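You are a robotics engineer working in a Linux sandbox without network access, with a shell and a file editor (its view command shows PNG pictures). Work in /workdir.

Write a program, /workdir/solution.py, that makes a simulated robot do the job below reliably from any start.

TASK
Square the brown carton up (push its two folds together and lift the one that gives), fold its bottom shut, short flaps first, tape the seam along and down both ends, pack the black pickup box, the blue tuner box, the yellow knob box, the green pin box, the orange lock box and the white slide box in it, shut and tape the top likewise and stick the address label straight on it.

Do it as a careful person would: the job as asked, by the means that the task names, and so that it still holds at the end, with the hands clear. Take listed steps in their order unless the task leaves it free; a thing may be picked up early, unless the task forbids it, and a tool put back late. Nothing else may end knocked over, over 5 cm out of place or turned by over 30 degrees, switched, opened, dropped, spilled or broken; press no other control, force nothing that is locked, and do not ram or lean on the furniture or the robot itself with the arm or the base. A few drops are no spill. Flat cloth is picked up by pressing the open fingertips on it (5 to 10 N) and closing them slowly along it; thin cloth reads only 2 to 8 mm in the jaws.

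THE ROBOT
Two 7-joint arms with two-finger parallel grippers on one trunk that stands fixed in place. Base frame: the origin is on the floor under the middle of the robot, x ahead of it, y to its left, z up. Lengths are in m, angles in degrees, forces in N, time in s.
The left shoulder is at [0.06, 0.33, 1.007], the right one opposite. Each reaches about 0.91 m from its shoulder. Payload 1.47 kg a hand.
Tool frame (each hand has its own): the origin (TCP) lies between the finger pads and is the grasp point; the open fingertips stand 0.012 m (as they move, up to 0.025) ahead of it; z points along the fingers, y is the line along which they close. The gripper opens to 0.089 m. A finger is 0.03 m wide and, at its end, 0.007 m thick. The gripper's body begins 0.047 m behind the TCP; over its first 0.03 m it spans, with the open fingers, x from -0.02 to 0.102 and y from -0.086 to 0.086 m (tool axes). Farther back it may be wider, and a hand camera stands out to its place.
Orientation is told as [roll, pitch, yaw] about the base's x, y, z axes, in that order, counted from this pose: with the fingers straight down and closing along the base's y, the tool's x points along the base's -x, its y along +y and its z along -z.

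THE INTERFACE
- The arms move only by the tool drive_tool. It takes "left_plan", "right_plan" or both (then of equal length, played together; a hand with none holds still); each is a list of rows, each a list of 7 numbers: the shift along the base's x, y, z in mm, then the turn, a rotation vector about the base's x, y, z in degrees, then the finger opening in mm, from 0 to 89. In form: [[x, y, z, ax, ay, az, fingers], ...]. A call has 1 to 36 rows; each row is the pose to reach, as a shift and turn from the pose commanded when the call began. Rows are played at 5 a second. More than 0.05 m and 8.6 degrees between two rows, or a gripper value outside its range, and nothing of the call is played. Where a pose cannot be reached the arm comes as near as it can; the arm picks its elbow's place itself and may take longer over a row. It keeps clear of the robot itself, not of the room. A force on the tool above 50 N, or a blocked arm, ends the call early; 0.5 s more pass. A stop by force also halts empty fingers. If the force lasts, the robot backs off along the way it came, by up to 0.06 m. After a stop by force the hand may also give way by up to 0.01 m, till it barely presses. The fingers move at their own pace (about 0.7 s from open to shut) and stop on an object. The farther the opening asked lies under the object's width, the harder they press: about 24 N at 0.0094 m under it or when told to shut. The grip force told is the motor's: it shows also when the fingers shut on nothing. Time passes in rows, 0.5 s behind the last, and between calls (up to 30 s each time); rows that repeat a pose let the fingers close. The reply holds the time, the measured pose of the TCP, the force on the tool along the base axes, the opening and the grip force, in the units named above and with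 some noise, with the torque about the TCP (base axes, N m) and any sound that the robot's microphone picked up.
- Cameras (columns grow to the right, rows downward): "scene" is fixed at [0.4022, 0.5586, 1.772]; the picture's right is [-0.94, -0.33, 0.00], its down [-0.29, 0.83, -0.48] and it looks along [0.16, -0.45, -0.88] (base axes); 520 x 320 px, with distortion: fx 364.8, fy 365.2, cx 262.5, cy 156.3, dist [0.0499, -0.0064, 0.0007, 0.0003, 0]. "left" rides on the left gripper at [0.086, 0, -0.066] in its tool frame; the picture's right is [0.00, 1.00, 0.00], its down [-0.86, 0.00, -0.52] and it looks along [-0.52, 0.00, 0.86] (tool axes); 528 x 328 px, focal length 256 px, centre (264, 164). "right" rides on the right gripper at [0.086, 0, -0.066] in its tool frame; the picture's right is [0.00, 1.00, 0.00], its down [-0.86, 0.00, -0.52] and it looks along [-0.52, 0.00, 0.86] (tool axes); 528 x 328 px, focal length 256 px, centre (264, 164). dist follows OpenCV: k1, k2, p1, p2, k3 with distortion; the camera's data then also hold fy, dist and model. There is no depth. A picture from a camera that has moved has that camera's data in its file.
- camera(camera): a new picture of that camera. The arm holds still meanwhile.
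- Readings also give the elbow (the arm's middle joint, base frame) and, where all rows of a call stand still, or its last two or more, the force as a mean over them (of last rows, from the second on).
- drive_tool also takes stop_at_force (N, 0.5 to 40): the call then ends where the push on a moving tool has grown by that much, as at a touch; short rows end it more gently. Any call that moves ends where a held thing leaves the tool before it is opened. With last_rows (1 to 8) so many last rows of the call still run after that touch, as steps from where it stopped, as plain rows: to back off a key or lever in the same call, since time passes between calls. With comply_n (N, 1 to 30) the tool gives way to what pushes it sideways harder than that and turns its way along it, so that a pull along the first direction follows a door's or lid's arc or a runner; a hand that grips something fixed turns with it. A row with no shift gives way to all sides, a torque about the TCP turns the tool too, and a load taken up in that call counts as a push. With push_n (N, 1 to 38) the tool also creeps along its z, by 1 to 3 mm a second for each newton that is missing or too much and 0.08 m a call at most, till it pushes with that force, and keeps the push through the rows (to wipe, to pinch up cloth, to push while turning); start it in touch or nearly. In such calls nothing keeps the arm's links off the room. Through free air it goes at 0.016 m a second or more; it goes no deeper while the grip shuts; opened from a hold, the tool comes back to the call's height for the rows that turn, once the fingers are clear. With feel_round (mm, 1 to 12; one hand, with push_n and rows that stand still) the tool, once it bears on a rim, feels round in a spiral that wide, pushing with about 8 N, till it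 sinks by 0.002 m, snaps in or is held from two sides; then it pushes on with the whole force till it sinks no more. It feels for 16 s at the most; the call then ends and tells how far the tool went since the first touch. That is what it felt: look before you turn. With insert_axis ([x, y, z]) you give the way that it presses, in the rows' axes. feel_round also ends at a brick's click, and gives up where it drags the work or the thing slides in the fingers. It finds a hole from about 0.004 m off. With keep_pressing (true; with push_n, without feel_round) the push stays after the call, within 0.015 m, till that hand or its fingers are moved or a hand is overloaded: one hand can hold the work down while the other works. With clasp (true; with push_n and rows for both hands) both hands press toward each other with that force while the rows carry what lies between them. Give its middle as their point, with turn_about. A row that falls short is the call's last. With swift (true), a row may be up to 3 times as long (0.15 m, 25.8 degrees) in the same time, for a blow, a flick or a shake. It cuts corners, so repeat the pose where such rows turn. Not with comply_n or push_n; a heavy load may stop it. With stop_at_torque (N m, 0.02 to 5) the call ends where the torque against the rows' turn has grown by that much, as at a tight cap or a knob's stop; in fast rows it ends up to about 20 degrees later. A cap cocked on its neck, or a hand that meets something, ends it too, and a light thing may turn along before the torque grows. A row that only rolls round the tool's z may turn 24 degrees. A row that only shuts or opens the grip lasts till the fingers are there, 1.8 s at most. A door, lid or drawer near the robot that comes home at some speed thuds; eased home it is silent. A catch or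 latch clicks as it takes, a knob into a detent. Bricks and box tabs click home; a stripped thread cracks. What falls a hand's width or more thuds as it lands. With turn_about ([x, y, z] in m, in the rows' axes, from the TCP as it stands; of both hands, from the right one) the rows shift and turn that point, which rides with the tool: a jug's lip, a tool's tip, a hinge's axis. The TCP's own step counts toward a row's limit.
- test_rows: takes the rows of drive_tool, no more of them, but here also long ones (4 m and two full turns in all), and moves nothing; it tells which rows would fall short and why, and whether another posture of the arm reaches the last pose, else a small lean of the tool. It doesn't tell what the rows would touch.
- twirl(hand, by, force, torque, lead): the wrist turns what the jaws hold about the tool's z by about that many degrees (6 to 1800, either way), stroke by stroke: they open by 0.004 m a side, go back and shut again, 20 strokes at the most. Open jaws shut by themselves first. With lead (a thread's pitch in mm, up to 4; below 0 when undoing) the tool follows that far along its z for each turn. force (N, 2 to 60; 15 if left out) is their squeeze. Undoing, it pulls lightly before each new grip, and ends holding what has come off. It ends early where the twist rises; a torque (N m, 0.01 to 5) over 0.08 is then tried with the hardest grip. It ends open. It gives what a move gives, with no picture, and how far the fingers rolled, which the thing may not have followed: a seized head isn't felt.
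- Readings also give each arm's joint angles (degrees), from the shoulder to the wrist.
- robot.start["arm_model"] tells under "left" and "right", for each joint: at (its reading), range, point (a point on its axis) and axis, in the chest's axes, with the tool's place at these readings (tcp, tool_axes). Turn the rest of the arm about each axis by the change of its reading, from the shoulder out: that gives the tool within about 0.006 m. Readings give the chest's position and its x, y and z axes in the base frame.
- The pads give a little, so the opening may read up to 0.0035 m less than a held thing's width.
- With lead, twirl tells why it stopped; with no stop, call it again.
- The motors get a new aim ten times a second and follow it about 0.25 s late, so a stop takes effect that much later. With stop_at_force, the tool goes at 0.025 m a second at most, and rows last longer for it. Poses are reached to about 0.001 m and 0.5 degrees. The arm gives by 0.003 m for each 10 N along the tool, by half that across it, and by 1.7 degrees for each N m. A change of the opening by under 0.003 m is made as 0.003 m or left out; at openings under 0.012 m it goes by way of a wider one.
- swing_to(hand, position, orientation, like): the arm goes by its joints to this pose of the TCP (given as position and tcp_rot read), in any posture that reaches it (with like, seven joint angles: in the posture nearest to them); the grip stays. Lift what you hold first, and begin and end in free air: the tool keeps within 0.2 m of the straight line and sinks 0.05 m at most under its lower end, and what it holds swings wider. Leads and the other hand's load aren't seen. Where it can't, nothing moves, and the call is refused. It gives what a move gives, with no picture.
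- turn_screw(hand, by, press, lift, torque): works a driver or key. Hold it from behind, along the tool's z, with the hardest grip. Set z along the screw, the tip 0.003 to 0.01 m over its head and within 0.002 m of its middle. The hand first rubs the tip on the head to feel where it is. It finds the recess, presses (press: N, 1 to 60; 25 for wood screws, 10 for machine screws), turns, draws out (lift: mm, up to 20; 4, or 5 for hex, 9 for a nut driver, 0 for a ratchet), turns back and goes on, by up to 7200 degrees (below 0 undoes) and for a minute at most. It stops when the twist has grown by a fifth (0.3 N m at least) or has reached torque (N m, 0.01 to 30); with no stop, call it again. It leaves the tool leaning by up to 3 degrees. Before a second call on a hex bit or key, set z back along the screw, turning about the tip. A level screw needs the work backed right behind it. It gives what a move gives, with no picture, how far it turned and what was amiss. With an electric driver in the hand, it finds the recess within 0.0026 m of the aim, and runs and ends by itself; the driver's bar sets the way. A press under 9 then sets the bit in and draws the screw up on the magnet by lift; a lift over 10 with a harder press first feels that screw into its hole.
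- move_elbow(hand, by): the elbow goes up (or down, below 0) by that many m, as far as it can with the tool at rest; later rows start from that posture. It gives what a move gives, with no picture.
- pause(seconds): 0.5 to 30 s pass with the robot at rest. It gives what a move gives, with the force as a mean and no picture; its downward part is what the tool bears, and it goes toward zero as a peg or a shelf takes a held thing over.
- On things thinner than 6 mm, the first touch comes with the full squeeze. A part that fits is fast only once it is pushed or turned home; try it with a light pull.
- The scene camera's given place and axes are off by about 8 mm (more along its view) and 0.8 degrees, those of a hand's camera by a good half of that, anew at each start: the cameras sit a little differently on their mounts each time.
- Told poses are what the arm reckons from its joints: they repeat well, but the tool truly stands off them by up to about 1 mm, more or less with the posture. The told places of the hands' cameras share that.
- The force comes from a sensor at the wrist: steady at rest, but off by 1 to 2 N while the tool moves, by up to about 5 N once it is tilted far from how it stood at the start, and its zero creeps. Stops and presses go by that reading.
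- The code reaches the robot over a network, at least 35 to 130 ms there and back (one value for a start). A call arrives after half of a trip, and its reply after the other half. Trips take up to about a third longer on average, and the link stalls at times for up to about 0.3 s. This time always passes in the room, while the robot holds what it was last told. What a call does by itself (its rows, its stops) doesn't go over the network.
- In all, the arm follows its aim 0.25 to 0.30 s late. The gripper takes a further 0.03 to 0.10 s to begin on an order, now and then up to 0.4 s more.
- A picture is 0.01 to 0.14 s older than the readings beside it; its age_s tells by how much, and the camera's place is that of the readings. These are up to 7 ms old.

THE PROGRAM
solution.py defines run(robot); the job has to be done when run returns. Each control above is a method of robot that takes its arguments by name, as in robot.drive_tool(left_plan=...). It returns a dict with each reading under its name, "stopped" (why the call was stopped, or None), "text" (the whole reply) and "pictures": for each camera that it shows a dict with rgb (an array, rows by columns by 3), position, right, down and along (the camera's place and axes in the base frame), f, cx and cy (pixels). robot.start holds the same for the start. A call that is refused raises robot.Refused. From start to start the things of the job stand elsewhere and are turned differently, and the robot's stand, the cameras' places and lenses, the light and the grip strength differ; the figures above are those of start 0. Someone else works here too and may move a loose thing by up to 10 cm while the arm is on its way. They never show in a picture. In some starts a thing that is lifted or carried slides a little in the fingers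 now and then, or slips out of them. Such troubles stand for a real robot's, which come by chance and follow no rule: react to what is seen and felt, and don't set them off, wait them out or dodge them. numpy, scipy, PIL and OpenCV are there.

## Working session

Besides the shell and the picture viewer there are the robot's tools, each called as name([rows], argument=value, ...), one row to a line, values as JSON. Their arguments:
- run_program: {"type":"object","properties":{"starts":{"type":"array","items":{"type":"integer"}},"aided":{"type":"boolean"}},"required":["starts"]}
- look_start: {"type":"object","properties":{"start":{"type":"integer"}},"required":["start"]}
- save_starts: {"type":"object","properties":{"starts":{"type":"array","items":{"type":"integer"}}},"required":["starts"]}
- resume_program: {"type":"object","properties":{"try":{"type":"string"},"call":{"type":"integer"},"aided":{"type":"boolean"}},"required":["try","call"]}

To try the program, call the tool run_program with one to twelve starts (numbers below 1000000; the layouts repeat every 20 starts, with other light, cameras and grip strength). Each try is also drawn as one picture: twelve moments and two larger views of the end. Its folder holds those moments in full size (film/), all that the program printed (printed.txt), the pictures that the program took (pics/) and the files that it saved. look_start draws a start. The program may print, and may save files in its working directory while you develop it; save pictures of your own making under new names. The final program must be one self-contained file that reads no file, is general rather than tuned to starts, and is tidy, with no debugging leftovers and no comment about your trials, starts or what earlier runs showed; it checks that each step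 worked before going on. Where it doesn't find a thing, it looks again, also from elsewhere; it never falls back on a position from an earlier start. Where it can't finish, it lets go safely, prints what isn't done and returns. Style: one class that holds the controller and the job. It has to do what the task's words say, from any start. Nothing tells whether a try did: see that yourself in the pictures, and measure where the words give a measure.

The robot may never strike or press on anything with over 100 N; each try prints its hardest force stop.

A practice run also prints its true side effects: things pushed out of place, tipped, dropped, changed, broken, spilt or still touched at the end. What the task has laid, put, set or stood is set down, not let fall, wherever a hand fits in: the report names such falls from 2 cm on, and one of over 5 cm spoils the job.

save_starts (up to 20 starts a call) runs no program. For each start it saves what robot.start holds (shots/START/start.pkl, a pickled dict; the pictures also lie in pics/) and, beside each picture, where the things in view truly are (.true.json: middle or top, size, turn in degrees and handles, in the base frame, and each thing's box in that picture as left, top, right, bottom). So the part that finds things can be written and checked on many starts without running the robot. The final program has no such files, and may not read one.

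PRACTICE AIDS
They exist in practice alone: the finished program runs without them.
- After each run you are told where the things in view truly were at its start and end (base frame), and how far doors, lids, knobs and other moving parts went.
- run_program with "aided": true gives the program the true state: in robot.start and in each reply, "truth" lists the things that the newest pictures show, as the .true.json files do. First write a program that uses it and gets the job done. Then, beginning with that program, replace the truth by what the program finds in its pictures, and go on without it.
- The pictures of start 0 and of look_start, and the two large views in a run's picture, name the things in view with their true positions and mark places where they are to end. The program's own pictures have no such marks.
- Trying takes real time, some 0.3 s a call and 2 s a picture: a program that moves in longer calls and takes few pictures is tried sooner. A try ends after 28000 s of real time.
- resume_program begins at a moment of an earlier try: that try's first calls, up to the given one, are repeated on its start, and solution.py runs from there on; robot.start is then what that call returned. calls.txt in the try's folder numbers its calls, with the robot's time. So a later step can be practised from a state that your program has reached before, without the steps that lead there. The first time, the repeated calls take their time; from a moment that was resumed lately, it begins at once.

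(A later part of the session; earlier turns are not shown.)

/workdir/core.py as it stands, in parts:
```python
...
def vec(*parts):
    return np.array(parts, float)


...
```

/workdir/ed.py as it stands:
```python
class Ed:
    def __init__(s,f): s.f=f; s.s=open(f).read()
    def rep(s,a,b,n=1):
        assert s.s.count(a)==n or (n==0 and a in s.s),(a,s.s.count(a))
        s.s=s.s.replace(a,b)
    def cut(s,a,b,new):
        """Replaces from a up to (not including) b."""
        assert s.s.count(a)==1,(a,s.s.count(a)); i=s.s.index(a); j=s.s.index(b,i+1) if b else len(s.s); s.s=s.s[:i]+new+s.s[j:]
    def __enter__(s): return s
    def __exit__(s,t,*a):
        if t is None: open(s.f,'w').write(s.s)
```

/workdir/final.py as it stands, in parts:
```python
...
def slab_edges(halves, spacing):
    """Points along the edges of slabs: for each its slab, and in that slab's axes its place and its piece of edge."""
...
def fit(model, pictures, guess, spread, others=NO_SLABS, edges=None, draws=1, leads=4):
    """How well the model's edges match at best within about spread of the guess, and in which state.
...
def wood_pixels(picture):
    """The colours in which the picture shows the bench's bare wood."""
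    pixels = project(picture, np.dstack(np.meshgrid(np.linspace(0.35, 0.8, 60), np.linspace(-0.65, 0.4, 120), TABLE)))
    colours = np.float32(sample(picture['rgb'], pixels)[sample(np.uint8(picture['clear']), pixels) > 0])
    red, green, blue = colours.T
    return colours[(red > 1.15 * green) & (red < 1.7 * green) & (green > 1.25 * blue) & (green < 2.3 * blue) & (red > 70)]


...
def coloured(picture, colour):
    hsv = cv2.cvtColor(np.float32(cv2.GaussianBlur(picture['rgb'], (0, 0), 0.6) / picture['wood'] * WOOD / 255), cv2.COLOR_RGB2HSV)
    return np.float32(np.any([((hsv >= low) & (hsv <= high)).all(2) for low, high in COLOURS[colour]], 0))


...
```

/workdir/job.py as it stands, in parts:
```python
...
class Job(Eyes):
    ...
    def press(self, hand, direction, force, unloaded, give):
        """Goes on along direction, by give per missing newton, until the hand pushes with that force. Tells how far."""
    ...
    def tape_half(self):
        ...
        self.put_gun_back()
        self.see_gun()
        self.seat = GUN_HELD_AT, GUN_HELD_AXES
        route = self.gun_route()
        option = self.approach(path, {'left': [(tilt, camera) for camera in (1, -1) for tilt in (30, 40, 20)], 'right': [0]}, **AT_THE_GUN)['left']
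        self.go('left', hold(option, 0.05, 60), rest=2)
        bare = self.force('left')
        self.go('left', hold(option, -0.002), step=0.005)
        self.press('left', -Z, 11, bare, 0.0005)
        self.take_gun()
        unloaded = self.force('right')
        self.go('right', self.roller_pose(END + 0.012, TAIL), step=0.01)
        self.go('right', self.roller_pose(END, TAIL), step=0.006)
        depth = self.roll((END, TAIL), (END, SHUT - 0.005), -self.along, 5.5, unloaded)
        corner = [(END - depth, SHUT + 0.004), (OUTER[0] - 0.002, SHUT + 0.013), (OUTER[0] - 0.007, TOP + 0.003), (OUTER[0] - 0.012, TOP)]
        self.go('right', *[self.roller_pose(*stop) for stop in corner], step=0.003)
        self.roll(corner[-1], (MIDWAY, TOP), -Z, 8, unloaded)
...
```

```bash
cd /workdir && cat > /tmp/e.py <<'EOF'
from ed import Ed
with Ed('job.py') as e:
    e.rep("self.press('left', -Z, 11, bare, 0.0005)", "self.press('left', -Z, 13, bare, 0.0003)")
EOF
PYTHONPATH=. python /tmp/e.py; cat sight.py
```

```text
from core import *
from scipy.optimize import least_squares

# ---------------------------------------------------------------- pictures

CAMERAS = (*HANDS, 'scene')
BLURS = 5, 2.5, 1.2, 0.5
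NO_SLABS = np.zeros((0, 3)), np.zeros((0, 3, 3)), np.zeros((0, 3))


def develop(data, camera, arms):
    """A picture as a pinhole camera would take it, with its edges, and a mask of what the arms leave clear."""
    rgb, f, centre = np.ascontiguousarray(data['rgb']), data['f'], vec(data['cx'], data['cy'])
    if 'dist' in data:
        given, wanted = (np.array([[f, 0, centre[0]], [0, fy, centre[1]], [0, 0, 1]]) for fy in (data['fy'], f))
        rgb = cv2.undistort(rgb, given, np.array(data['dist']), None, wanted)
    place, axes = vec(*data['position']), np.column_stack([data['right'], data['down'], data['along']])
    picture = dict(camera=camera, rgb=rgb, f=f, centre=centre - 0.5, told=(place, axes), place=place, axes=axes)
    rays = sight_rays(picture, np.dstack(np.meshgrid(np.arange(rgb.shape[1]), np.arange(rgb.shape[0]))))
    clear = np.pad(np.ones(np.subtract(rgb.shape[:2], 12), bool), 6)
    for ball in arms:
        distance, radius = np.linalg.norm(ball[:3] - place), ball[3] + (0.02 if camera == 'scene' else 0.007)
        if distance > 2 * radius:
            clear &= rays @ (ball[:3] - place) < math.sqrt(distance ** 2 - radius ** 2)
    picture.update(clear=clear, edges=edge_fields(rgb, clear))
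    return picture


def edge_fields(rgb, clear):
    """For each blur, how plainly an edge runs through each pixel, as a complex number of twice its normal's angle."""
    red, green, blue = cv2.split(np.log(cv2.GaussianBlur(np.float32(rgb), (0, 0), 0.7) + 12))
    slopes = [cv2.Sobel(plane, -1, 1, 0, scale=1 / 8) + 1j * cv2.Sobel(plane, -1, 0, 1, scale=1 / 8)
              for plane in ((red + green + blue) / 3, 1.5 * (red - green), blue - green)]
    around = cv2.GaussianBlur(sum(abs(slope) ** 2 for slope in slopes), (0, 0), 2)
    field = sum(slope ** 2 for slope in slopes) / (around + 0.008 ** 2) * clear
    field = np.float32(np.dstack([field.real, field.imag]))
    return {blur: cv2.GaussianBlur(field, (0, 0), blur) * math.hypot(0.8, blur) / 2 for blur in BLURS}


def sight_rays(picture, pixels):
    flat = (pixels - picture['centre']) / picture['f']
    return unit(np.concatenate([flat, np.ones_like(flat[..., :1])], -1)) @ picture['axes'].T


def project(picture, points):
    local = (points - picture['place']) @ picture['axes']
    return picture['centre'] + picture['f'] * local[..., :2] / np.maximum(local[..., 2:], 0.01)


def mount(picture, error):
    """Corrects the camera's told place and axes by a shift and a turn in its own axes."""
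    place, axes = picture['told']
    picture.update(place=place + axes @ error[:3], axes=axes @ Rotation.from_rotvec(error[3:]).as_matrix())


def crossing(a, b, pixels_a, pixels_b):
    """Where the pixels' rays from two pictures come nearest, and by how many pixels they miss each other."""
    ray_a, ray_b, base = sight_rays(a, pixels_a), sight_rays(b, pixels_b), b['place'] - a['place']
    normal = np.cross(ray_a, ray_b)
    far_a, far_b = ((np.cross(base, ray) * normal).sum(1) / (normal ** 2).sum(1) for ray in (ray_b, ray_a))
    points = (a['place'] + far_a[:, None] * ray_a + b['place'] + far_b[:, None] * ray_b) / 2
    return points, unit(normal) @ base / np.hypot(far_a / a['f'], far_b / b['f'])


def mount_errors(pictures):
    """How each camera sits on its mount: such that rays to the same speck meet, those to the table's on the table."""
    sift, specks, pairs = cv2.SIFT_create(contrastThreshold=0.008, enable_precise_upscale=True), [], []
    for picture in pictures:
        keys, looks = sift.detectAndCompute(cv2.cvtColor(picture['rgb'], cv2.COLOR_RGB2GRAY), np.uint8(picture['clear']))
        specks.append((np.array([key.pt for key in keys]), np.sqrt(looks / looks.sum(1, keepdims=True))))
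    for i, j in zip(*np.triu_indices(len(pictures), 1)):
        likeness = specks[i][1] @ specks[j][1].T
        second, best = np.sqrt(np.maximum(2 - 2 * np.partition(likeness, -2)[:, -2:], 0)).T
        found = best < 0.8 * second
        pairs.append((pictures[i], pictures[j], specks[i][0][found], specks[j][0][likeness.argmax(1)[found]]))
    wooden = np.concatenate([sample(cv2.blur(coloured(a, 'wood'), (11, 11)), np.vstack([pixels, (0, 0)])[None])[0, :-1] > 0.9 for a, _, pixels, _ in pairs])
    spread = np.repeat([0.004, 0.007] * 2 + [0.008, 0.012], 3)

    def crossings(errors):
        for picture in pictures:
            mount(picture, (errors * spread).reshape(3, 6)[CAMERAS.index(picture['camera'])])
        return (np.concatenate(parts) for parts in zip(*(crossing(*pair) for pair in pairs)))

    def misfit(errors):
        points, miss = crossings(errors)
        return np.concatenate([miss[good] / 0.5, (points[on_table, 2] - TABLE) / 0.002, 0.5 * errors])

    errors = np.zeros(18)
    for most, flat in ((10, 0), (3, 0), (1.5, 0.005), (1.2, 0.004)):
        points, miss = crossings(errors)
        good = (abs(miss) < most) & (abs(points[:, 2] - TABLE) < 0.3)
        on_table = good & wooden & (abs(points[:, 2] - TABLE) < flat)
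        errors = least_squares(misfit, errors, loss='soft_l1', ftol=1e-4).x
    return dict(zip(CAMERAS, (errors * spread).reshape(3, 6)))


def sample(image, pixels):
    """The image's values at pixels given as n x m x 2."""
    return cv2.remap(image, np.float32(pixels), None, cv2.INTER_LINEAR)


def slab_edges(halves, spacing):
    """Points along the edges of slabs: for each its slab, and in that slab's axes its place and its piece of edge."""
    found = []
    for slab, half in enumerate(halves):
        for axis, length in enumerate(half):
            count = round(2 * length / spacing)
            for corner in CORNERS[CORNERS[:, axis] > 0] * half:
                piece = np.eye(3)[axis] * 2 * length / max(count, 1)
                found += [(slab, corner - (k + 0.5) * piece, piece) for k in range(count)]
    return [np.array(part) for part in zip(*found)]


def hidden(picture, points, slabs):
    """Which of the points lie behind one of the slabs."""
    centres, axes, halves = slabs
    eye = np.einsum('si,sij->sj', picture['place'] - centres, axes)[:, None]
    ways = (points - picture['place']) @ axes + 1e-9
    cuts = [(side * np.maximum(halves[:, None] - 0.0004, 0) - eye) / ways for side in (-1, 1)]
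    enter, leave = np.minimum(*cuts).max(2), np.maximum(*cuts).min(2)
    return ((enter < leave) & (enter < 0.998) & (leave > 0)).any(0)


def in_view(picture, points, slabs):
    """Which of the points (n x m x 3) the picture shows, clear of the arms and the slabs."""
    clear = sample(np.uint8(picture['clear']), project(picture, points)) > 0
    return clear & ~hidden(picture, points.reshape(-1, 3), slabs).reshape(clear.shape)


def edge_match(model, edges, pictures, states, blur, others):
    """For each state, how much of the pictures' edges lies along the model's, as a share of what the first state shows."""
    centres, axes, halves = model(states)
    slab, places, pieces = edges
    points, steps = (np.concatenate([part[slab == k] @ axes[:, k].transpose(0, 2, 1) for k in range(len(halves))], 1)
                     for part in (places, pieces))
    points += centres[:, slab]
    slabs = [np.concatenate(pair) for pair in zip((centres[0], axes[0], halves), others)]
    total, length = np.zeros(len(states)), 50
    for picture in pictures:
        seen = ~hidden(picture, points[0], slabs)
        if seen.any():
            pixels = project(picture, points[:, seen])
            run = (project(picture, points[:, seen] + steps[:, seen]) - pixels) @ [1, 1j]
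            field = sample(picture['edges'][blur], pixels) @ [1, -1j]
            total -= (field * run ** 2 / (abs(run) + 1e-6)).real.sum(1)
            length += abs(run[0]) @ sample(np.uint8(picture['clear']), pixels[:1])[0]
    return total / length


# The carton: half sizes between the middles of its walls and outside, and heights from the middle of its walls.
HALF_LENGTH, HALF_WIDTH, CARD = 0.1072, 0.0717, 0.0035
OUTER = vec(0.109, 0.0735)
SHORT_HINGE, LONG_HINGE, FLAP, SHUT = 0.042, 0.046, 0.070, 0.0475
OPEN = LONG_HINGE + FLAP
STATE = dict(place=slice(0, 2), heading=2, shear=3, short=slice(4, 6), long=slice(6, 8), lying=8, taped=9)
CORNERS = np.array([(x, y, z) for x in (-1, 1) for y in (-1, 1) for z in (-1, 1)])


def carton_slabs(states):
    """The carton as slabs (centres, axes, half sizes): four walls, four loose flaps and the four at its other end.

    A state holds x, y, heading, the angle between its walls, the loose flaps' angles (left, right, front, back),
    whether it lies and whether the other end is taped. The loose flaps are on top or, if it lies, toward the robot."""
    lying, taped = states[0, 8:]
    shear, along, across = states[:, 3:4], level(states[:, 2]), level(states[:, 2] + 90)
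    back, out = (Z + 0 * along, -across) if lying else (across, Z + 0 * along)
    side = cosd(shear) * along + sind(shear) * back
    height = CARD + (HALF_WIDTH - CARD / 2) * sind(shear) if lying else np.full_like(shear, SHUT if taped else OPEN)
    middle = np.hstack([states[:, :2], TABLE + height])
    walls, loose, others = [], [], []
    for k in range(4):
        sign, short = k % 2 * 2 - 1, k < 2
        length, toward = (side, along) if short else (along, side)
        normal = sign * np.cross(length, out) * (1 if short else -1)
        reach, half = (HALF_LENGTH, HALF_WIDTH) if short else (HALF_WIDTH, HALF_LENGTH)
        centre, hinge = middle + sign * (reach - CARD / 2) * toward + CARD / 2 * normal, SHORT_HINGE if short else LONG_HINGE
        walls.append((centre, np.stack([length, out, normal], -1), (half - CARD / 2, hinge, CARD / 2)))
        for slabs, end, fold in ((loose, out, states[:, 4 + k, None]), (others, -out, 90 * taped)):
            flap = cosd(fold) * end - sind(fold) * normal
            slabs.append((centre + hinge * end + FLAP / 2 * flap, np.stack([length, flap, np.cross(length, flap)], -1),
                          (half - CARD, FLAP / 2, CARD / 2)))
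    centres, axes, halves = zip(*walls, *loose, *others)
    return np.stack(centres, 1), np.stack(axes, 1), np.array(halves)


def fit(model, pictures, guess, spread, others=NO_SLABS, edges=None, draws=1, leads=4):
    """How well the model's edges match at best within about spread of the guess, and in which state.

    The first four numbers of a state are searched together, the rest one by one."""
    halves, random, body = model(guess[None])[2], np.random.default_rng(0), np.arange(len(guess)) < 4
    edges = edges or slab_edges(halves, halves.max() / 7)
    near = np.where(body, spread / draws ** (1 / 3), spread)

    def ranked(state, reach, count, blur):
        states = state + reach * np.vstack([0 * state, random.uniform(-1, 1, (count, len(state)))])
        match = np.concatenate([edge_match(model, edges, pictures, np.vstack([state, part]), blur, others)[1:]
                                for part in np.array_split(states, 1 + count // 1000)])
        match -= 0.004 * (((states - guess) / (spread + 1e-9)) ** 2).sum(1)
        return states[np.argsort(-match)]

    def refined(state, rounds):
        for blur, share, single in rounds:
            for reach in np.diag(spread)[~body & (spread > 0)]:
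                state = ranked(state, single * reach, 30, blur)[0]
            state = ranked(state, share * near * body, 200, blur)[0]
        return state

    states, found = ranked(guess, spread * body, 1500 * draws, BLURS[0]), []
    while len(found) < leads and len(states):
        found.append(refined(states[0], [(BLURS[0], 0.3, 1), (BLURS[1], 0.15, 1), (BLURS[2], 0.08, 0.3)]))
        states = states[(abs(states - states[0]) > 0.4 * near + 1e-9).any(1)]
    state = max(found, key=lambda state: edge_match(model, edges, pictures, state[None], BLURS[2], others)[0])
    state = refined(state, [(BLURS[2], 0.06, 1), (BLURS[3], 0.03, 0.1), (BLURS[3], 0.012, 0.04)])
    return edge_match(model, edges, pictures, state[None], BLURS[2], others)[0], state


WOOD = vec(170, 135, 95)


def wood_pixels(picture):
    """The colours in which the picture shows the bench's bare wood."""
    pixels = project(picture, np.dstack(np.meshgrid(np.linspace(0.35, 0.8, 60), np.linspace(-0.65, 0.4, 120), TABLE)))
    colours = np.float32(sample(picture['rgb'], pixels)[sample(np.uint8(picture['clear']), pixels) > 0])
    red, green, blue = colours.T
    return colours[(red > 1.15 * green) & (red < 1.7 * green) & (green > 1.25 * blue) & (green < 2.3 * blue) & (red > 70)]


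def wood_colour(pictures):
    """The colour of the bench in a camera's pictures, which tells its cast and the light."""
    return np.median(np.vstack([WOOD, *map(wood_pixels, pictures)]), 0)


# Ranges of hue, saturation and value, once the light's cast is taken out. Glossy black may shine grey.
COLOURS = {'black': [((0, 0, 0), (360, 1, 0.13)), ((0, 0, 0), (360, 0.4, 0.33)), ((0, 0, 0), (360, 0.16, 0.55))],
           'blue': [((195, 0.2, 0.1), (245, 1, 9))], 'yellow': [((40, 0.42, 0.25), (60, 1, 9))],
           'green': [((95, 0.18, 0.1), (175, 1, 9))], 'orange': [((10, 0.5, 0.25), (27, 1, 9)), ((10, 0.68, 0.6), (34, 1, 9))],
           'white': [((0, 0, 0.45), (360, 0.22, 9))], 'red': [((0, 0.35, 0.15), (10, 1, 9)), ((340, 0.35, 0.15), (360, 1, 9))],
           'wood': [((24, 0.25, 0.2), (42, 0.65, 9))]}


def coloured(picture, colour):
    hsv = cv2.cvtColor(np.float32(cv2.GaussianBlur(picture['rgb'], (0, 0), 0.6) / picture['wood'] * WOOD / 255), cv2.COLOR_RGB2HSV)
    return np.float32(np.any([((hsv >= low) & (hsv <= high)).all(2) for low, high in COLOURS[colour]], 0))


def colour_share(pictures, colour, points, others):
    """For points (n x m x 3), the share of the pictures that show them in which they have that colour."""
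    seen = np.array([in_view(picture, points, others) for picture in pictures])
    votes = np.array([sample(coloured(picture, colour), project(picture, points)) for picture in pictures])
    return np.float32((seen * votes).sum(0) / (seen.sum(0) + 0.3))


def colour_spots(pictures, colour, ground, half, middle, reach, others):
    """The likeliest places of a level patch of that colour and those half sizes, within reach of a point at its height."""
    step = 0.004
    grid = middle + np.dstack(np.meshgrid(*(np.arange(-size, size, step) for size in reach), 0))
    patch, around = (colour_share(pictures, name, grid, others) for name in (colour, ground))
    too_large = cv2.morphologyEx(cv2.medianBlur(patch, 5), cv2.MORPH_OPEN, np.ones((25, 25)))
    window, best, spots = step * np.dstack(np.meshgrid(*[np.arange(-20, 21)] * 2, 0)), 0, []
    for heading in range(0, 180, 15):
        outside = (abs(window @ turn(Z, heading)) - half)[..., :2].max(2)
        inner, ring = (part / part.sum() for part in (outside < 0, (outside > 0.004) & (outside < 0.024)))
        own, beside = (cv2.filter2D(share, -1, kernel, borderType=cv2.BORDER_CONSTANT)
                       for share, kernel in ((patch - too_large, inner - ring), (around + too_large, ring)))
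        best = np.maximum(best, own * (0.3 + beside))
    while len(spots) < 4 and best.max() > max(0.1, 0.5 * spots[0][0] if spots else 0):
        k = np.unravel_index(best.argmax(), best.shape)
        spots.append((best[k], grid[k]))
        best[np.linalg.norm(grid - grid[k], axis=2) < 1.5 * half.max()] = 0
    return spots


def colour_bar(pictures, colour, half_length, middle, reach, others):
    """Centre and direction of the likeliest thin bar of that colour within reach of a point."""
    random, masks = np.random.default_rng(0), [cv2.GaussianBlur(coloured(picture, colour), (0, 0), 2.5) - 0.35 for picture in pictures]
    grid = np.concatenate(middle + np.stack(np.meshgrid(*(np.arange(-size, size, 0.01) for size in reach)), -1))
    ends = grid.reshape(-1, 3)[random.choice(np.argsort(-colour_share(pictures, colour, grid, others).ravel())[:400], (8000, 2))]
    for spread in (0.004, 0.01, 0.005, 0.002):
        ends = ends + random.normal(0, spread, ends.shape)
        bars = ends.mean(1, keepdims=True) + unit(np.diff(ends, axis=1)) * np.linspace(-half_length, half_length, 13)[:, None]
        votes = sum((in_view(picture, bars, others) * sample(mask, pixels)).sum(1) * np.linalg.norm(pixels[:, 0] - pixels[:, -1], axis=1)
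                    for picture, mask in zip(pictures, masks) for pixels in [project(picture, bars)])
        ends = bars[np.argsort(-votes)[:10]][:, [0, -1]].repeat(100, 0)
    return ends[0].mean(0), unit(ends[0, 1] - ends[0, 0])


def rigid_slabs(centres, halves, states):
    """Slabs of a level thing; a state holds its x, y, heading and z."""
    axes = np.stack([level(states[:, 2]), level(states[:, 2] + 90), np.tile(Z, (len(states), 1))], -1)
    return states[:, None, [0, 1, 3]] + np.array(centres) @ axes.transpose(0, 2, 1), axes[:, None].repeat(len(halves), 1), np.array(halves)
```

```bash
cd /workdir && cat eyes.py
```

```text
from sight import *

# ---------------------------------------------------------------- the things

# Each box: its size, the side that the fingers span, its place in the carton (along, across), the height
# of what it stands on there, and where and how tilted the hand holds it so as to pass between the flaps.
BOXES = {
    'black': ((0.080, 0.045, 0.032), 1, (-0.031, -0.024), 0.006, 0.004, 5),
    'blue': ((0.075, 0.045, 0.030), 1, (0.031, -0.024), 0.006, 0.004, 5),
    'yellow': ((0.052, 0.042, 0.026), 0, (0.0, 0.043), 0.004, -0.005, 26),
    'green': ((0.052, 0.036, 0.022), 0, (0.0, 0.001), 0.039, 0.0, 10),
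    'orange': ((0.050, 0.040, 0.026), 0, (0.0, -0.043), 0.039, 0.004, 4),
    'white': ((0.068, 0.030, 0.030), 0, (0.0, 0.044), 0.030, 0.0, 20),
}
LABEL_HALF, FEEDER_TOP = vec(0.03, 0.038, 0.0002), TABLE + 0.0816

# The tape gun, in its own axes: x toward its nose, and z along its roller and up as it is meant to lie.
GUN_HEIGHT = TABLE + 0.029
HANDLE, HANDLE_HALF, HUB = vec(-0.0875, -0.018, 0.002), vec(0.0647, 0.0103, 0.0135), vec(0.0363, 0.0093, 0.023)
PLATE = np.array([(-39, -32, -29), (97, -47, -29), (138, -57, -29), (145, -48, -29), (67, 22, -29), (-38, 23, -29)]) / 1000
GUN_SLABS = np.array([(HANDLE, HANDLE_HALF), (HUB * [1, 1, 0], (0.04, 0.04, 0.022)), ((0.02, -0.007, -0.0275), (0.058, 0.029, 0.001))])
GUN_HELD_AT, GUN_HELD_AXES = vec(-0.054, -0.0173, 0), frame(vec(sind(46), 0, -cosd(46)), X)


def outline_edges(points):
    """Edges, as slab_edges gives them for the handle, along a closed line on the gun."""
    starts = np.vstack([np.linspace(a, b, max(1, round(math.dist(a, b) / 0.008)), endpoint=False) for a, b in zip(points, np.roll(points, -1, 0))])
    pieces = np.roll(starts, -1, 0) - starts
    return np.zeros(len(starts), int), starts + pieces / 2 - HANDLE, pieces


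GUN_RINGS = [(HUB * [1, 1, side], radius) for side in (1, -1) for radius in (0.0367, 0.0537)] + [
    (HUB + 0.004 * Z, 0.0142), (vec(0.1407, -0.051, 0.027), 0.0115)]
GUN_EDGES = [np.concatenate(parts) for parts in zip(
    slab_edges([HANDLE_HALF], 0.008), outline_edges(PLATE),
    *[outline_edges(centre + radius * level(np.linspace(0, 360, int(8 + 600 * radius), endpoint=False))) for centre, radius in GUN_RINGS])]


def gun_slabs(centres, axes):
    return centres[:, None] + GUN_SLABS[:, 0] @ axes.transpose(0, 2, 1), axes[:, None].repeat(len(GUN_SLABS), 1), GUN_SLABS[:, 1]


def lying_gun_slabs(states):
    """A state holds the hub's x and y, and the heading."""
    axes = spin(2, np.radians(states[:, 2]))
    return gun_slabs(states * [1, 1, 0] + GUN_HEIGHT * Z - axes @ (HUB * [1, 1, 0]), axes)


def fallen_gun_slabs(handle, bar, states):
    """A state holds three turns and three shifts of the handle, in the axes bar."""
    axes = bar @ Rotation.from_euler('xyz', states[:, :3], degrees=True).as_matrix()
    return gun_slabs(handle + states[:, 3:] @ bar.T - axes @ HANDLE, axes)


def gun_seats(states):
    """Where the TCP and the tool's axes are in the gun, for slides along x, y and z and a turn between the pads."""
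    return GUN_HELD_AT + states[:, :3], spin(1, np.radians(states[:, 3])) @ GUN_HELD_AXES


def held_gun_slabs(pose, states):
    at, axes = gun_seats(states)
    axes = pose[1] @ axes.transpose(0, 2, 1)
    return gun_slabs(pose[0] - np.einsum('nij,nj->ni', axes, at), axes)


def carton_spread(state, place, heading, shear, flaps):
    """How far each number of a carton's state may be off. The folds of a flat or taped carton move little, taped flaps not at all."""
    loose, shut = 0.2 if state[3] < 10 else 1, (state[4:8] == 90).all()
    return vec(place, place, heading, (0.3 if shut or state[9] else loose) * shear, *[loose * flaps * (not shut)] * 4, 0, 0)


def top_points(block, count=12):
    centre, heading, half = block
    return centre + (half * np.dstack(np.meshgrid(*[np.linspace(-0.9, 0.9, count)] * 2, 1))) @ turn(Z, heading).T


def apart(block, other):
    """The room between a small block and another one."""
    return block_gap(np.pad(top_points(block, 5).reshape(-1, 3), ((0, 0), (0, 1))), other)


def corners(centres, axes, halves):
    return centres[:, None] + (CORNERS * halves[:, None]) @ axes.transpose(0, 2, 1)


def bounding_block(points, heading):
    local = points.reshape(-1, 3) @ turn(Z, heading)
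    return turn(Z, heading) @ (local.max(0) + local.min(0)) / 2, heading, np.ptp(local, axis=0) / 2


def carton_block(state):
    centres, axes, halves = carton_slabs(state[None])
    return bounding_block(corners(centres[0], axes[0], halves), state[2])


class Eyes(Core):

    # ------------------------------------------------------------ looking

    def pictures(self, *cameras):
        arms = np.vstack([self.body(hand)[0] for hand in HANDS])
        pictures = [develop(self.robot.camera(camera=camera)['pictures'][camera], camera, arms) for camera in cameras]
        return self.corrected(pictures) if self.cameras else pictures

    def corrected(self, pictures):
        for picture in pictures:
            error, picture['wood'] = self.cameras[picture['camera']]
            mount(picture, error)
        return pictures

    def calibrate(self, pictures):
        """Learns each camera's colour cast and how it sits on its mount."""
        woods = {camera: wood_colour([picture for picture in pictures if picture['camera'] == camera]) for camera in CAMERAS}
        for picture in pictures:
            picture['wood'] = woods[picture['camera']]
        self.cameras = {camera: (error, woods[camera]) for camera, error in mount_errors(pictures).items()}
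        return self.corrected(pictures)

    def look(self, target, distance=0.36, hands=HANDS, other_way=0):
        """Pictures of the target from the hands' cameras and the scene's."""
        def path(hand, option):
            swing, elevation, roll = option
            return [view_pose(target, distance, heading_of(target - SHOULDER[hand]) + SIDE[hand] * swing, elevation, roll)]

        hands = [hand for hand in hands if hand not in self.busy]
        ways = np.roll([(25, 50), (0, 50), (25, 65), (0, 80), (0, 65), (-20, 55)], -3 * other_way, 0)
        self.enter(path, {hand: [(*way, roll) for way in ways for roll in (0, 90, -90, 180)] for hand in hands})
        return self.pictures(*hands, 'scene')

    def survey_pictures(self):
        """Pictures of the whole bench from five sides with each hand, and the scene's least hidden one."""
        pictures, scenes = [], []
        for azimuth, elevation, roll in ((0, 80, -60), (35, 62, 60), (0, 60, 0), (-60, 65, 0), (-35, 60, 100)):
            def path(hand, _):
                target = vec(0.56, 0.08 if hand == 'left' else -0.33, TABLE)
                return [view_pose(target, 0.48, -SIDE[hand] * azimuth, elevation, -SIDE[hand] * roll)]

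            self.enter(path, {hand: [0] for hand in HANDS})
            pictures += self.pictures(*HANDS)
            scenes += self.pictures('scene')
        return pictures + [max(scenes, key=lambda scene: len(wood_pixels(scene)))]

    def search(self, name, find, target, hands=HANDS):
        """What find(pictures, reach) tells, first from near the target, then from other sides and farther around it."""
        for other_way, (distance, reach) in enumerate(((0.36, 0.14), (0.45, 0.25), (None, 0.5))):
            found = find(self.look(target, distance, hands, other_way) if distance else self.survey_pictures(), reach)
            if found is not None:
                return found
        raise RuntimeError(f'{name} is nowhere to be seen')

    def boxes(self):
        """The boxes that are still on the table."""
        return [name for name in BOXES if name in self.blocks]

    def in_the_way(self, but=None):
        """The slabs of the things that may hide another."""
        slabs = [NO_SLABS] + [(centre[None], turn(Z, heading)[None], half[None]) for name, (centre, heading, half) in self.blocks.items()
                              if name in BOXES and name != but]
        if but != 'carton' and 'carton' in self.blocks:
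            slabs.append(self.panels)
        return [np.concatenate(parts) for parts in zip(*slabs)]

    # ------------------------------------------------------------ finding

    def block_fits(self, pictures, colour, ground, half, middle, reach, others):
        """Where a coloured block of these half sizes may be, within reach of a point at its height: colour, match, block."""
        found = []
        for share, spot in colour_spots(pictures, colour, ground, half, middle + 0.4 * half[2] * Z, reach, others):
            for heading in (0, 60, 120):
                match, state = fit(functools.partial(rigid_slabs, [0 * Z], [half]), pictures, vec(*spot[:2], heading, middle[2]),
                                   vec(0.014, 0.014, 35, 0), others, leads=2)
                found.append((share, match, (state[[0, 1, 3]], wrap(state[2], 180), half)))
        return found

    def likeliest(self, found):
        share, match, block = max(found, key=lambda one: math.sqrt(one[0]) * one[1], default=(0, 0, None))
        self.scores = share, match
        return block if match > 0.33 else None

    def find_label(self, pictures, middle, reach, ground='black'):
        return self.likeliest(self.block_fits(pictures, 'white', ground, LABEL_HALF, middle, reach, NO_SLABS))

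    def find_box(self, name, pictures, middle, reach):
        """Centre, heading and half sizes of a box; after a fall, it may lie on any of its faces."""
        size, found = vec(*BOXES[name][0]), []
        for half in (size[list(order)] / 2 for order in ((0, 1, 2), (0, 2, 1), (1, 2, 0))[:3 if name in self.fallen else 1]):
            found += self.block_fits(pictures, name, 'wood', half, at_height(middle, TABLE + half[2]), reach, self.in_the_way(name))
        return self.likeliest(found)

    def watch_boxes(self, pictures):
        """Finds the boxes again at whose places the pictures show the bare table."""
        for name in self.boxes():
            own, bare = (colour_share(pictures, colour, top_points(self.blocks[name]), self.in_the_way(name)).mean() for colour in (name, 'wood'))
            if bare > own + 0.3:
                self.blocks[name] = self.find_box(name, pictures, self.blocks[name][0], (0.15, 0.15)) or self.blocks[name]

    def box_is_at(self, name, pictures, block, slack):
        """Whether the pictures show the box within slack of there."""
        centre, heading, half = block
        others = self.in_the_way(name)
        share = colour_share(pictures, name, top_points(block), others).mean()
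        match, state = fit(functools.partial(rigid_slabs, [0 * Z], [half]), pictures, vec(*centre[:2], heading, centre[2]),
                           vec(2 * slack, 2 * slack, 20, 0), others, leads=2)
        self.scores = share, match, 1000 * math.dist(state[:2], centre[:2]), state[2] - heading
        return share > 0.1 and match > 0.25 and math.dist(state[:2], centre[:2]) < slack and abs(state[2] - heading) < 1500 * slack

    def best_gun(self, pictures, others, tries, **effort):
        """Centre and axes of the tape gun, from the best of the fits of each model to its guess and spread."""
        def evidence(one):
            return edge_match(one[2], GUN_EDGES, pictures, one[1][None], BLURS[2], NO_SLABS)[0]

        found = [(*fit(model, pictures, guess, spread, others, GUN_EDGES, **effort), model) for model, guess, spread in tries]
        match, state, model = max(found, key=evidence, default=(0, None, None))
        self.scores = match,
        if match < 0.4:
            return None
        centres, axes, _ = model(state[None])
        return centres[0, 0] - axes[0, 0] @ HANDLE, axes[0, 0]

    def find_gun(self, pictures, middle, reach):
        """The tape gun as it is meant to lie, sought by its red hub."""
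        others = self.in_the_way()
        spots = colour_spots(pictures, 'red', 'wood', vec(0.033, 0.033, 0), at_height(middle, GUN_HEIGHT + HUB[2]), reach, others)
        return self.best_gun(pictures, others, [(lying_gun_slabs, at_height(spot, 0), vec(0.008, 0.008, 180)) for _, spot in spots], draws=4, leads=8)

    def find_fallen_gun(self, pictures, middle):
        """The tape gun in any pose, sought by its red handle."""
        others = self.in_the_way()
        handle, along = colour_bar(pictures, 'red', 0.06, at_height(middle, TABLE + 0.155), vec(0.28, 0.28, 0.14), others)
        models = [functools.partial(fallen_gun_slabs, handle, np.roll(frame(side * along, X + Y + Z), 1, 1)) for side in (1, -1)]
        return self.best_gun(pictures, others, [(model, vec(roll, 0, 0, 0, 0, 0), vec(30, 15, 15, 0.02, 0.01, 0.01))
                                                for model in models for roll in range(0, 360, 45)], leads=2)

    def refind_gun(self):
        """The tape gun below the right hand, if it still lies about where it was."""
        centre, axes = self.gun
        guess = at_height(centre + axes @ HUB, heading_of(axes[:, 0]))
        return self.best_gun(self.pictures('right'), NO_SLABS, [(lying_gun_slabs, guess, vec(0.008, 0.008, 4))], leads=2)

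    def find_gun_seat(self):
        """How the gun sits in the right hand."""
        pictures = self.pictures('right')
        for guess in (-0.01, -0.06):
            match, slide = fit(functools.partial(held_gun_slabs, self.measured('right')), pictures, vec(guess, 0, 0.003, 0),
                               vec(0.03, 0.002, 0.014, 14), NO_SLABS, GUN_EDGES, draws=3, leads=6)
            self.scores = match,
            if match > 0.4:
                return slide
        return None

    def find_carton(self, pictures, guesses, reach):
        """The carton's state, first tried near the guesses, then up to reach from them."""
        found = []
        for place, heading, draws, enough in ((0.035, 10, 1, 0.42), (min(reach, 0.2), 35, 14, 0.3)):
            found += [fit(carton_slabs, pictures, guess, carton_spread(guess, place, heading, 15, 30), self.in_the_way('carton'),
                          draws=draws, leads=4 + draws // 3) for guess in guesses]
            match, state = max(found, key=lambda one: one[0])
            self.scores = match, draws, *[one[0] for one in found if len(found) > 1]
            if match > enough:
                return state
        return None

    def carton_is_there(self):
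        """Whether the carton matches the pictures about as well where it was last seen as anywhere near."""
        pictures = self.pictures(*CAMERAS)
        here, near = (fit(carton_slabs, pictures, self.state, carton_spread(self.state, place, heading, 6, 8),
                          self.in_the_way('carton'), leads=2)[0] for place, heading in ((0.002, 1), (0.02, 6)))
        self.scores = here, near
        return here > max(0.2, 0.8 * near)
```

```bash
cd /workdir && mkdir -p old/c11 && cp core.py sight.py eyes.py job.py old/c11/ && cat > /tmp/e.py <<'EOF'
s=open('sight.py').read(); e=open('eyes.py').read()
def take(a,b):
    global s
    i=s.index(a); j=s.index(b,i) if b else len(s); part=s[i:j]; s=s[:i]+s[j:]; return part.strip('\n')
carton=take('# The carton: half sizes','def fit(')
rigid=take('def rigid_slabs',None)
cornersline="CORNERS = np.array([(x, y, z) for x in (-1, 1) for y in (-1, 1) for z in (-1, 1)])\n"
carton=carton.replace(cornersline,'')
consts,func=carton.split('\n\n\n',1)
wood=take('WOOD = vec(170','def wood_pixels'); colours=take('# Ranges of hue','def coloured(')
s=s.replace("BLURS = 5, 2.5, 1.2, 0.5\nNO_SLABS = np.zeros((0, 3)), np.zeros((0, 3, 3)), np.zeros((0, 3))\n","BLURS = 5, 2.5, 1.2, 0.5\n")
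s=s.replace("def slab_edges(","# ---------------------------------------------------------------- fitting models to edges\n\n# A model gives, for each of some states, the slabs of a thing: their centres, axes and half sizes.\nNO_SLABS = np.zeros((0, 3)), np.zeros((0, 3, 3)), np.zeros((0, 3))\n"+cornersline+"\n\ndef slab_edges(")
s=s.replace("def wood_pixels(","# ---------------------------------------------------------------- colours\n\n"+wood+"\n"+colours+"\n\n\ndef wood_pixels(")
s=s.rstrip('\n')+'\n'
e=e.replace("# Each box: its size",consts.strip('\n')+"\n\n# Each box: its size")
spread=e[e.index('def carton_spread'):e.index('def top_points')]
e=e.replace(spread,func+'\n\n\n'+spread+rigid+'\n\n\n')
open('sight.py','w').write(s); open('eyes.py','w').write(e)
EOF
python /tmp/e.py && python build.py && awk 'length>132{print FILENAME":"FNR": "length}' final.py | wc -l; grep -n '.\{133,\}' core.py sight.py eyes.py job.py | grep -v "print("
```

```text
2082 lines, widest 158
40
core.py:222:            change = np.degrees(rates @ np.linalg.solve(rates.transpose(0, 2, 1) @ rates + 2e-5 * np.eye(6), error[:, :, None]))[:, :, 0]
core.py:412:        strides = [3 + np.linalg.norm(b[0] - a[0]) / 0.004 + np.linalg.norm(turn_between(a[1], b[1])) for a, b in zip(poses, poses[1:])]
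core.py:417:                + abs(q - self.joints(hand)).max(1) / 600 + abs(q - self.home(hand))[:, :3].max(1) / 300 + 8 * self.is_barred(hand, q)
sight.py:75:    wooden = np.concatenate([sample(cv2.blur(coloured(a, 'wood'), (11, 11)), np.vstack([pixels, (0, 0)])[None])[0, :-1] > 0.9 for a, _, pixels, _ in pairs])
sight.py:245:    random, masks = np.random.default_rng(0), [cv2.GaussianBlur(coloured(picture, colour), (0, 0), 2.5) - 0.35 for picture in pictures]
sight.py:251:        votes = sum((in_view(picture, bars, others) * sample(mask, pixels)).sum(1) * np.linalg.norm(pixels[:, 0] - pixels[:, -1], axis=1)
eyes.py:28:GUN_SLABS = np.array([(HANDLE, HANDLE_HALF), (HUB * [1, 1, 0], (0.04, 0.04, 0.022)), ((0.02, -0.007, -0.0275), (0.058, 0.029, 0.001))])
eyes.py:34:    starts = np.vstack([np.linspace(a, b, max(1, round(math.dist(a, b) / 0.008)), endpoint=False) for a, b in zip(points, np.roll(points, -1, 0))])
eyes.py:43:    *[outline_edges(centre + radius * level(np.linspace(0, 360, int(8 + 600 * radius), endpoint=False))) for centre, radius in GUN_RINGS])]
eyes.py:101:    """How far each number of a carton's state may be off. The folds of a flat or taped carton move little, taped flaps not at all."""
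eyes.py:109:    return states[:, None, [0, 1, 3]] + np.array(centres) @ axes.transpose(0, 2, 1), axes[:, None].repeat(len(halves), 1), np.array(halves)
eyes.py:197:        slabs = [NO_SLABS] + [(centre[None], turn(Z, heading)[None], half[None]) for name, (centre, heading, half) in self.blocks.items()
eyes.py:233:            own, bare = (colour_share(pictures, colour, top_points(self.blocks[name]), self.in_the_way(name)).mean() for colour in (name, 'wood'))
eyes.py:264:        return self.best_gun(pictures, others, [(lying_gun_slabs, at_height(spot, 0), vec(0.008, 0.008, 180)) for _, spot in spots], draws=4, leads=8)
job.py:35:                ('spread its flaps', self.spread_flaps), *[(f'pack the {name} box', functools.partial(self.pack, name)) for name in BOXES],
job.py:110:        self.set_carton(found('the carton', lambda others, target, reach: self.find_carton(others, [vec(*target[:2], -72, 2, 0, 0, 0, 0, 1, 0)], reach),
job.py:113:            self.blocks[name] = found(f'the {name} box', functools.partial(self.find_box, name), at_height(label + vec(-0.17, 0.17, 0), TABLE), (0.19, 0.33))
job.py:122:        self.blocks['feeder'] = at_height(self.label + 0.053 * self.label_axes[:, 0], TABLE + 0.041), label[1], vec(0.06, 0.06, 0.041)
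job.py:155:        self.blocks[name] = self.search(f'the {name} box', lambda pictures, reach: self.find_box(name, pictures, place, (reach, reach)), place)
job.py:217:            ways.append((cost(move) + (squaring + self.choose(self.raising_path, {'left': PINCHES}, carton=0, flaps=0)[0]) / 3, move))
job.py:280:        while (push := max((self.force('right') - unloaded) @ self.along, 0.75 * np.linalg.norm(self.force('left')))) < 30 and squeeze < 0.04:
job.py:297:        pinch = self.on_carton(offset + HALF_WIDTH * cosd(shear), 0, 0) + HALF_WIDTH * sind(shear) * back + (OPEN - depth) * out, axes, 0
job.py:327:            return [backed(opened(shifted(pinch, -side(sprung)), 54), 0.07)] + [shifted(pinch, -side(angle)) for angle in (sprung, 135)]
job.py:369:            angle, reach = (max(-angle, 0), -0.02) if ahead[HANDS.index(hand)] else (angle, np.interp(angle, [0, 90], [0.045, 0.036]))
job.py:472:            return self.find_gun(pictures, place, (reach + 0.1,) * 2) or (self.find_fallen_gun(seen, place) if len(seen) > 4 else None)
job.py:478:        """The pose that takes the gun by its handle from above. At the usual tilt, the handle's end comes to rest on the gripper."""
job.py:482:        return at_height(tcp, max(tcp[2], TABLE + 0.028)), frame(sind(tilt) * nose - cosd(tilt) * up, camera * nose), 50 + 12 * abs(up @ axes[:, 1])
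job.py:495:        poses = [lying] + [between(a, b, share) for a, b in ((lying, half_way), (half_way, upright)) for share in (0.25, 0.5, 0.75, 1)]
job.py:562:            turned = Rotation.from_euler('ZYX', vec(heading, pitch, roll) + share * vec(swing, -pitch, rolling), degrees=True).as_matrix()
job.py:606:        option = self.approach(path, {'left': [(tilt, camera) for camera in (1, -1) for tilt in (30, 40, 20)], 'right': [0]}, **AT_THE_GUN)['left']
job.py:616:        corner = [(END - depth, SHUT + 0.004), (OUTER[0] - 0.002, SHUT + 0.013), (OUTER[0] - 0.007, TOP + 0.003), (OUTER[0] - 0.012, TOP)]
job.py:658:            point = self.on_carton(0, 0, SHUT - 0.025 + up) + (1 - left / angle) * drift + (depth + out) * normal + lever * np.cross(Z, normal)
job.py:667:            options = [(swing, tilt, camera) for swing, tilt in ((-45, 25), (-25, 35), (-65, 35), (-20, 50)) for camera in (0, 90, -90, 180)]
job.py:670:            for stops, step in (([(angle, 0.012)], 0.015), ([(left,) for left in np.linspace(angle, 0, 25)], 0.004), ([(0, 0.012), (0, 0.012, 0.06)], 0.015)):
job.py:701:        laid = self.changed(place=to - 0.006 * level(heading + 90), heading=heading, shear=90, short=0, long=0, lying=True, taped=True)
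job.py:769:            return self.carrying_path(block, grasp, margin, place[0], turn(Z, self.heading + 90 - heading_of(grasp[1][:, 0])), 0.185)
job.py:799:                rotation = turn(Z, place[1] - heading) @ turn(grasp[1][:, 1], 90 * tipped * np.sign(np.cross(Z, grasp[1][:, 0]) @ grasp[1][:, 1]))
job.py:825:        return apart(found or self.blocks[name], self.blocks['carton']) < -0.005 and colour_share(pictures, name, inside, self.panels).mean() > 0.01
job.py:889:        return [carried(self.label_grasp, self.label - STRIP / 2 * self.label_axes[:, 0], rotation, point) for point in [arc[0] + 0.05 * Z] + arc]
job.py:892:        """Pinches the label here and there a little above its plane, with a light pull each time. Tells whether it has left its backing."""
```

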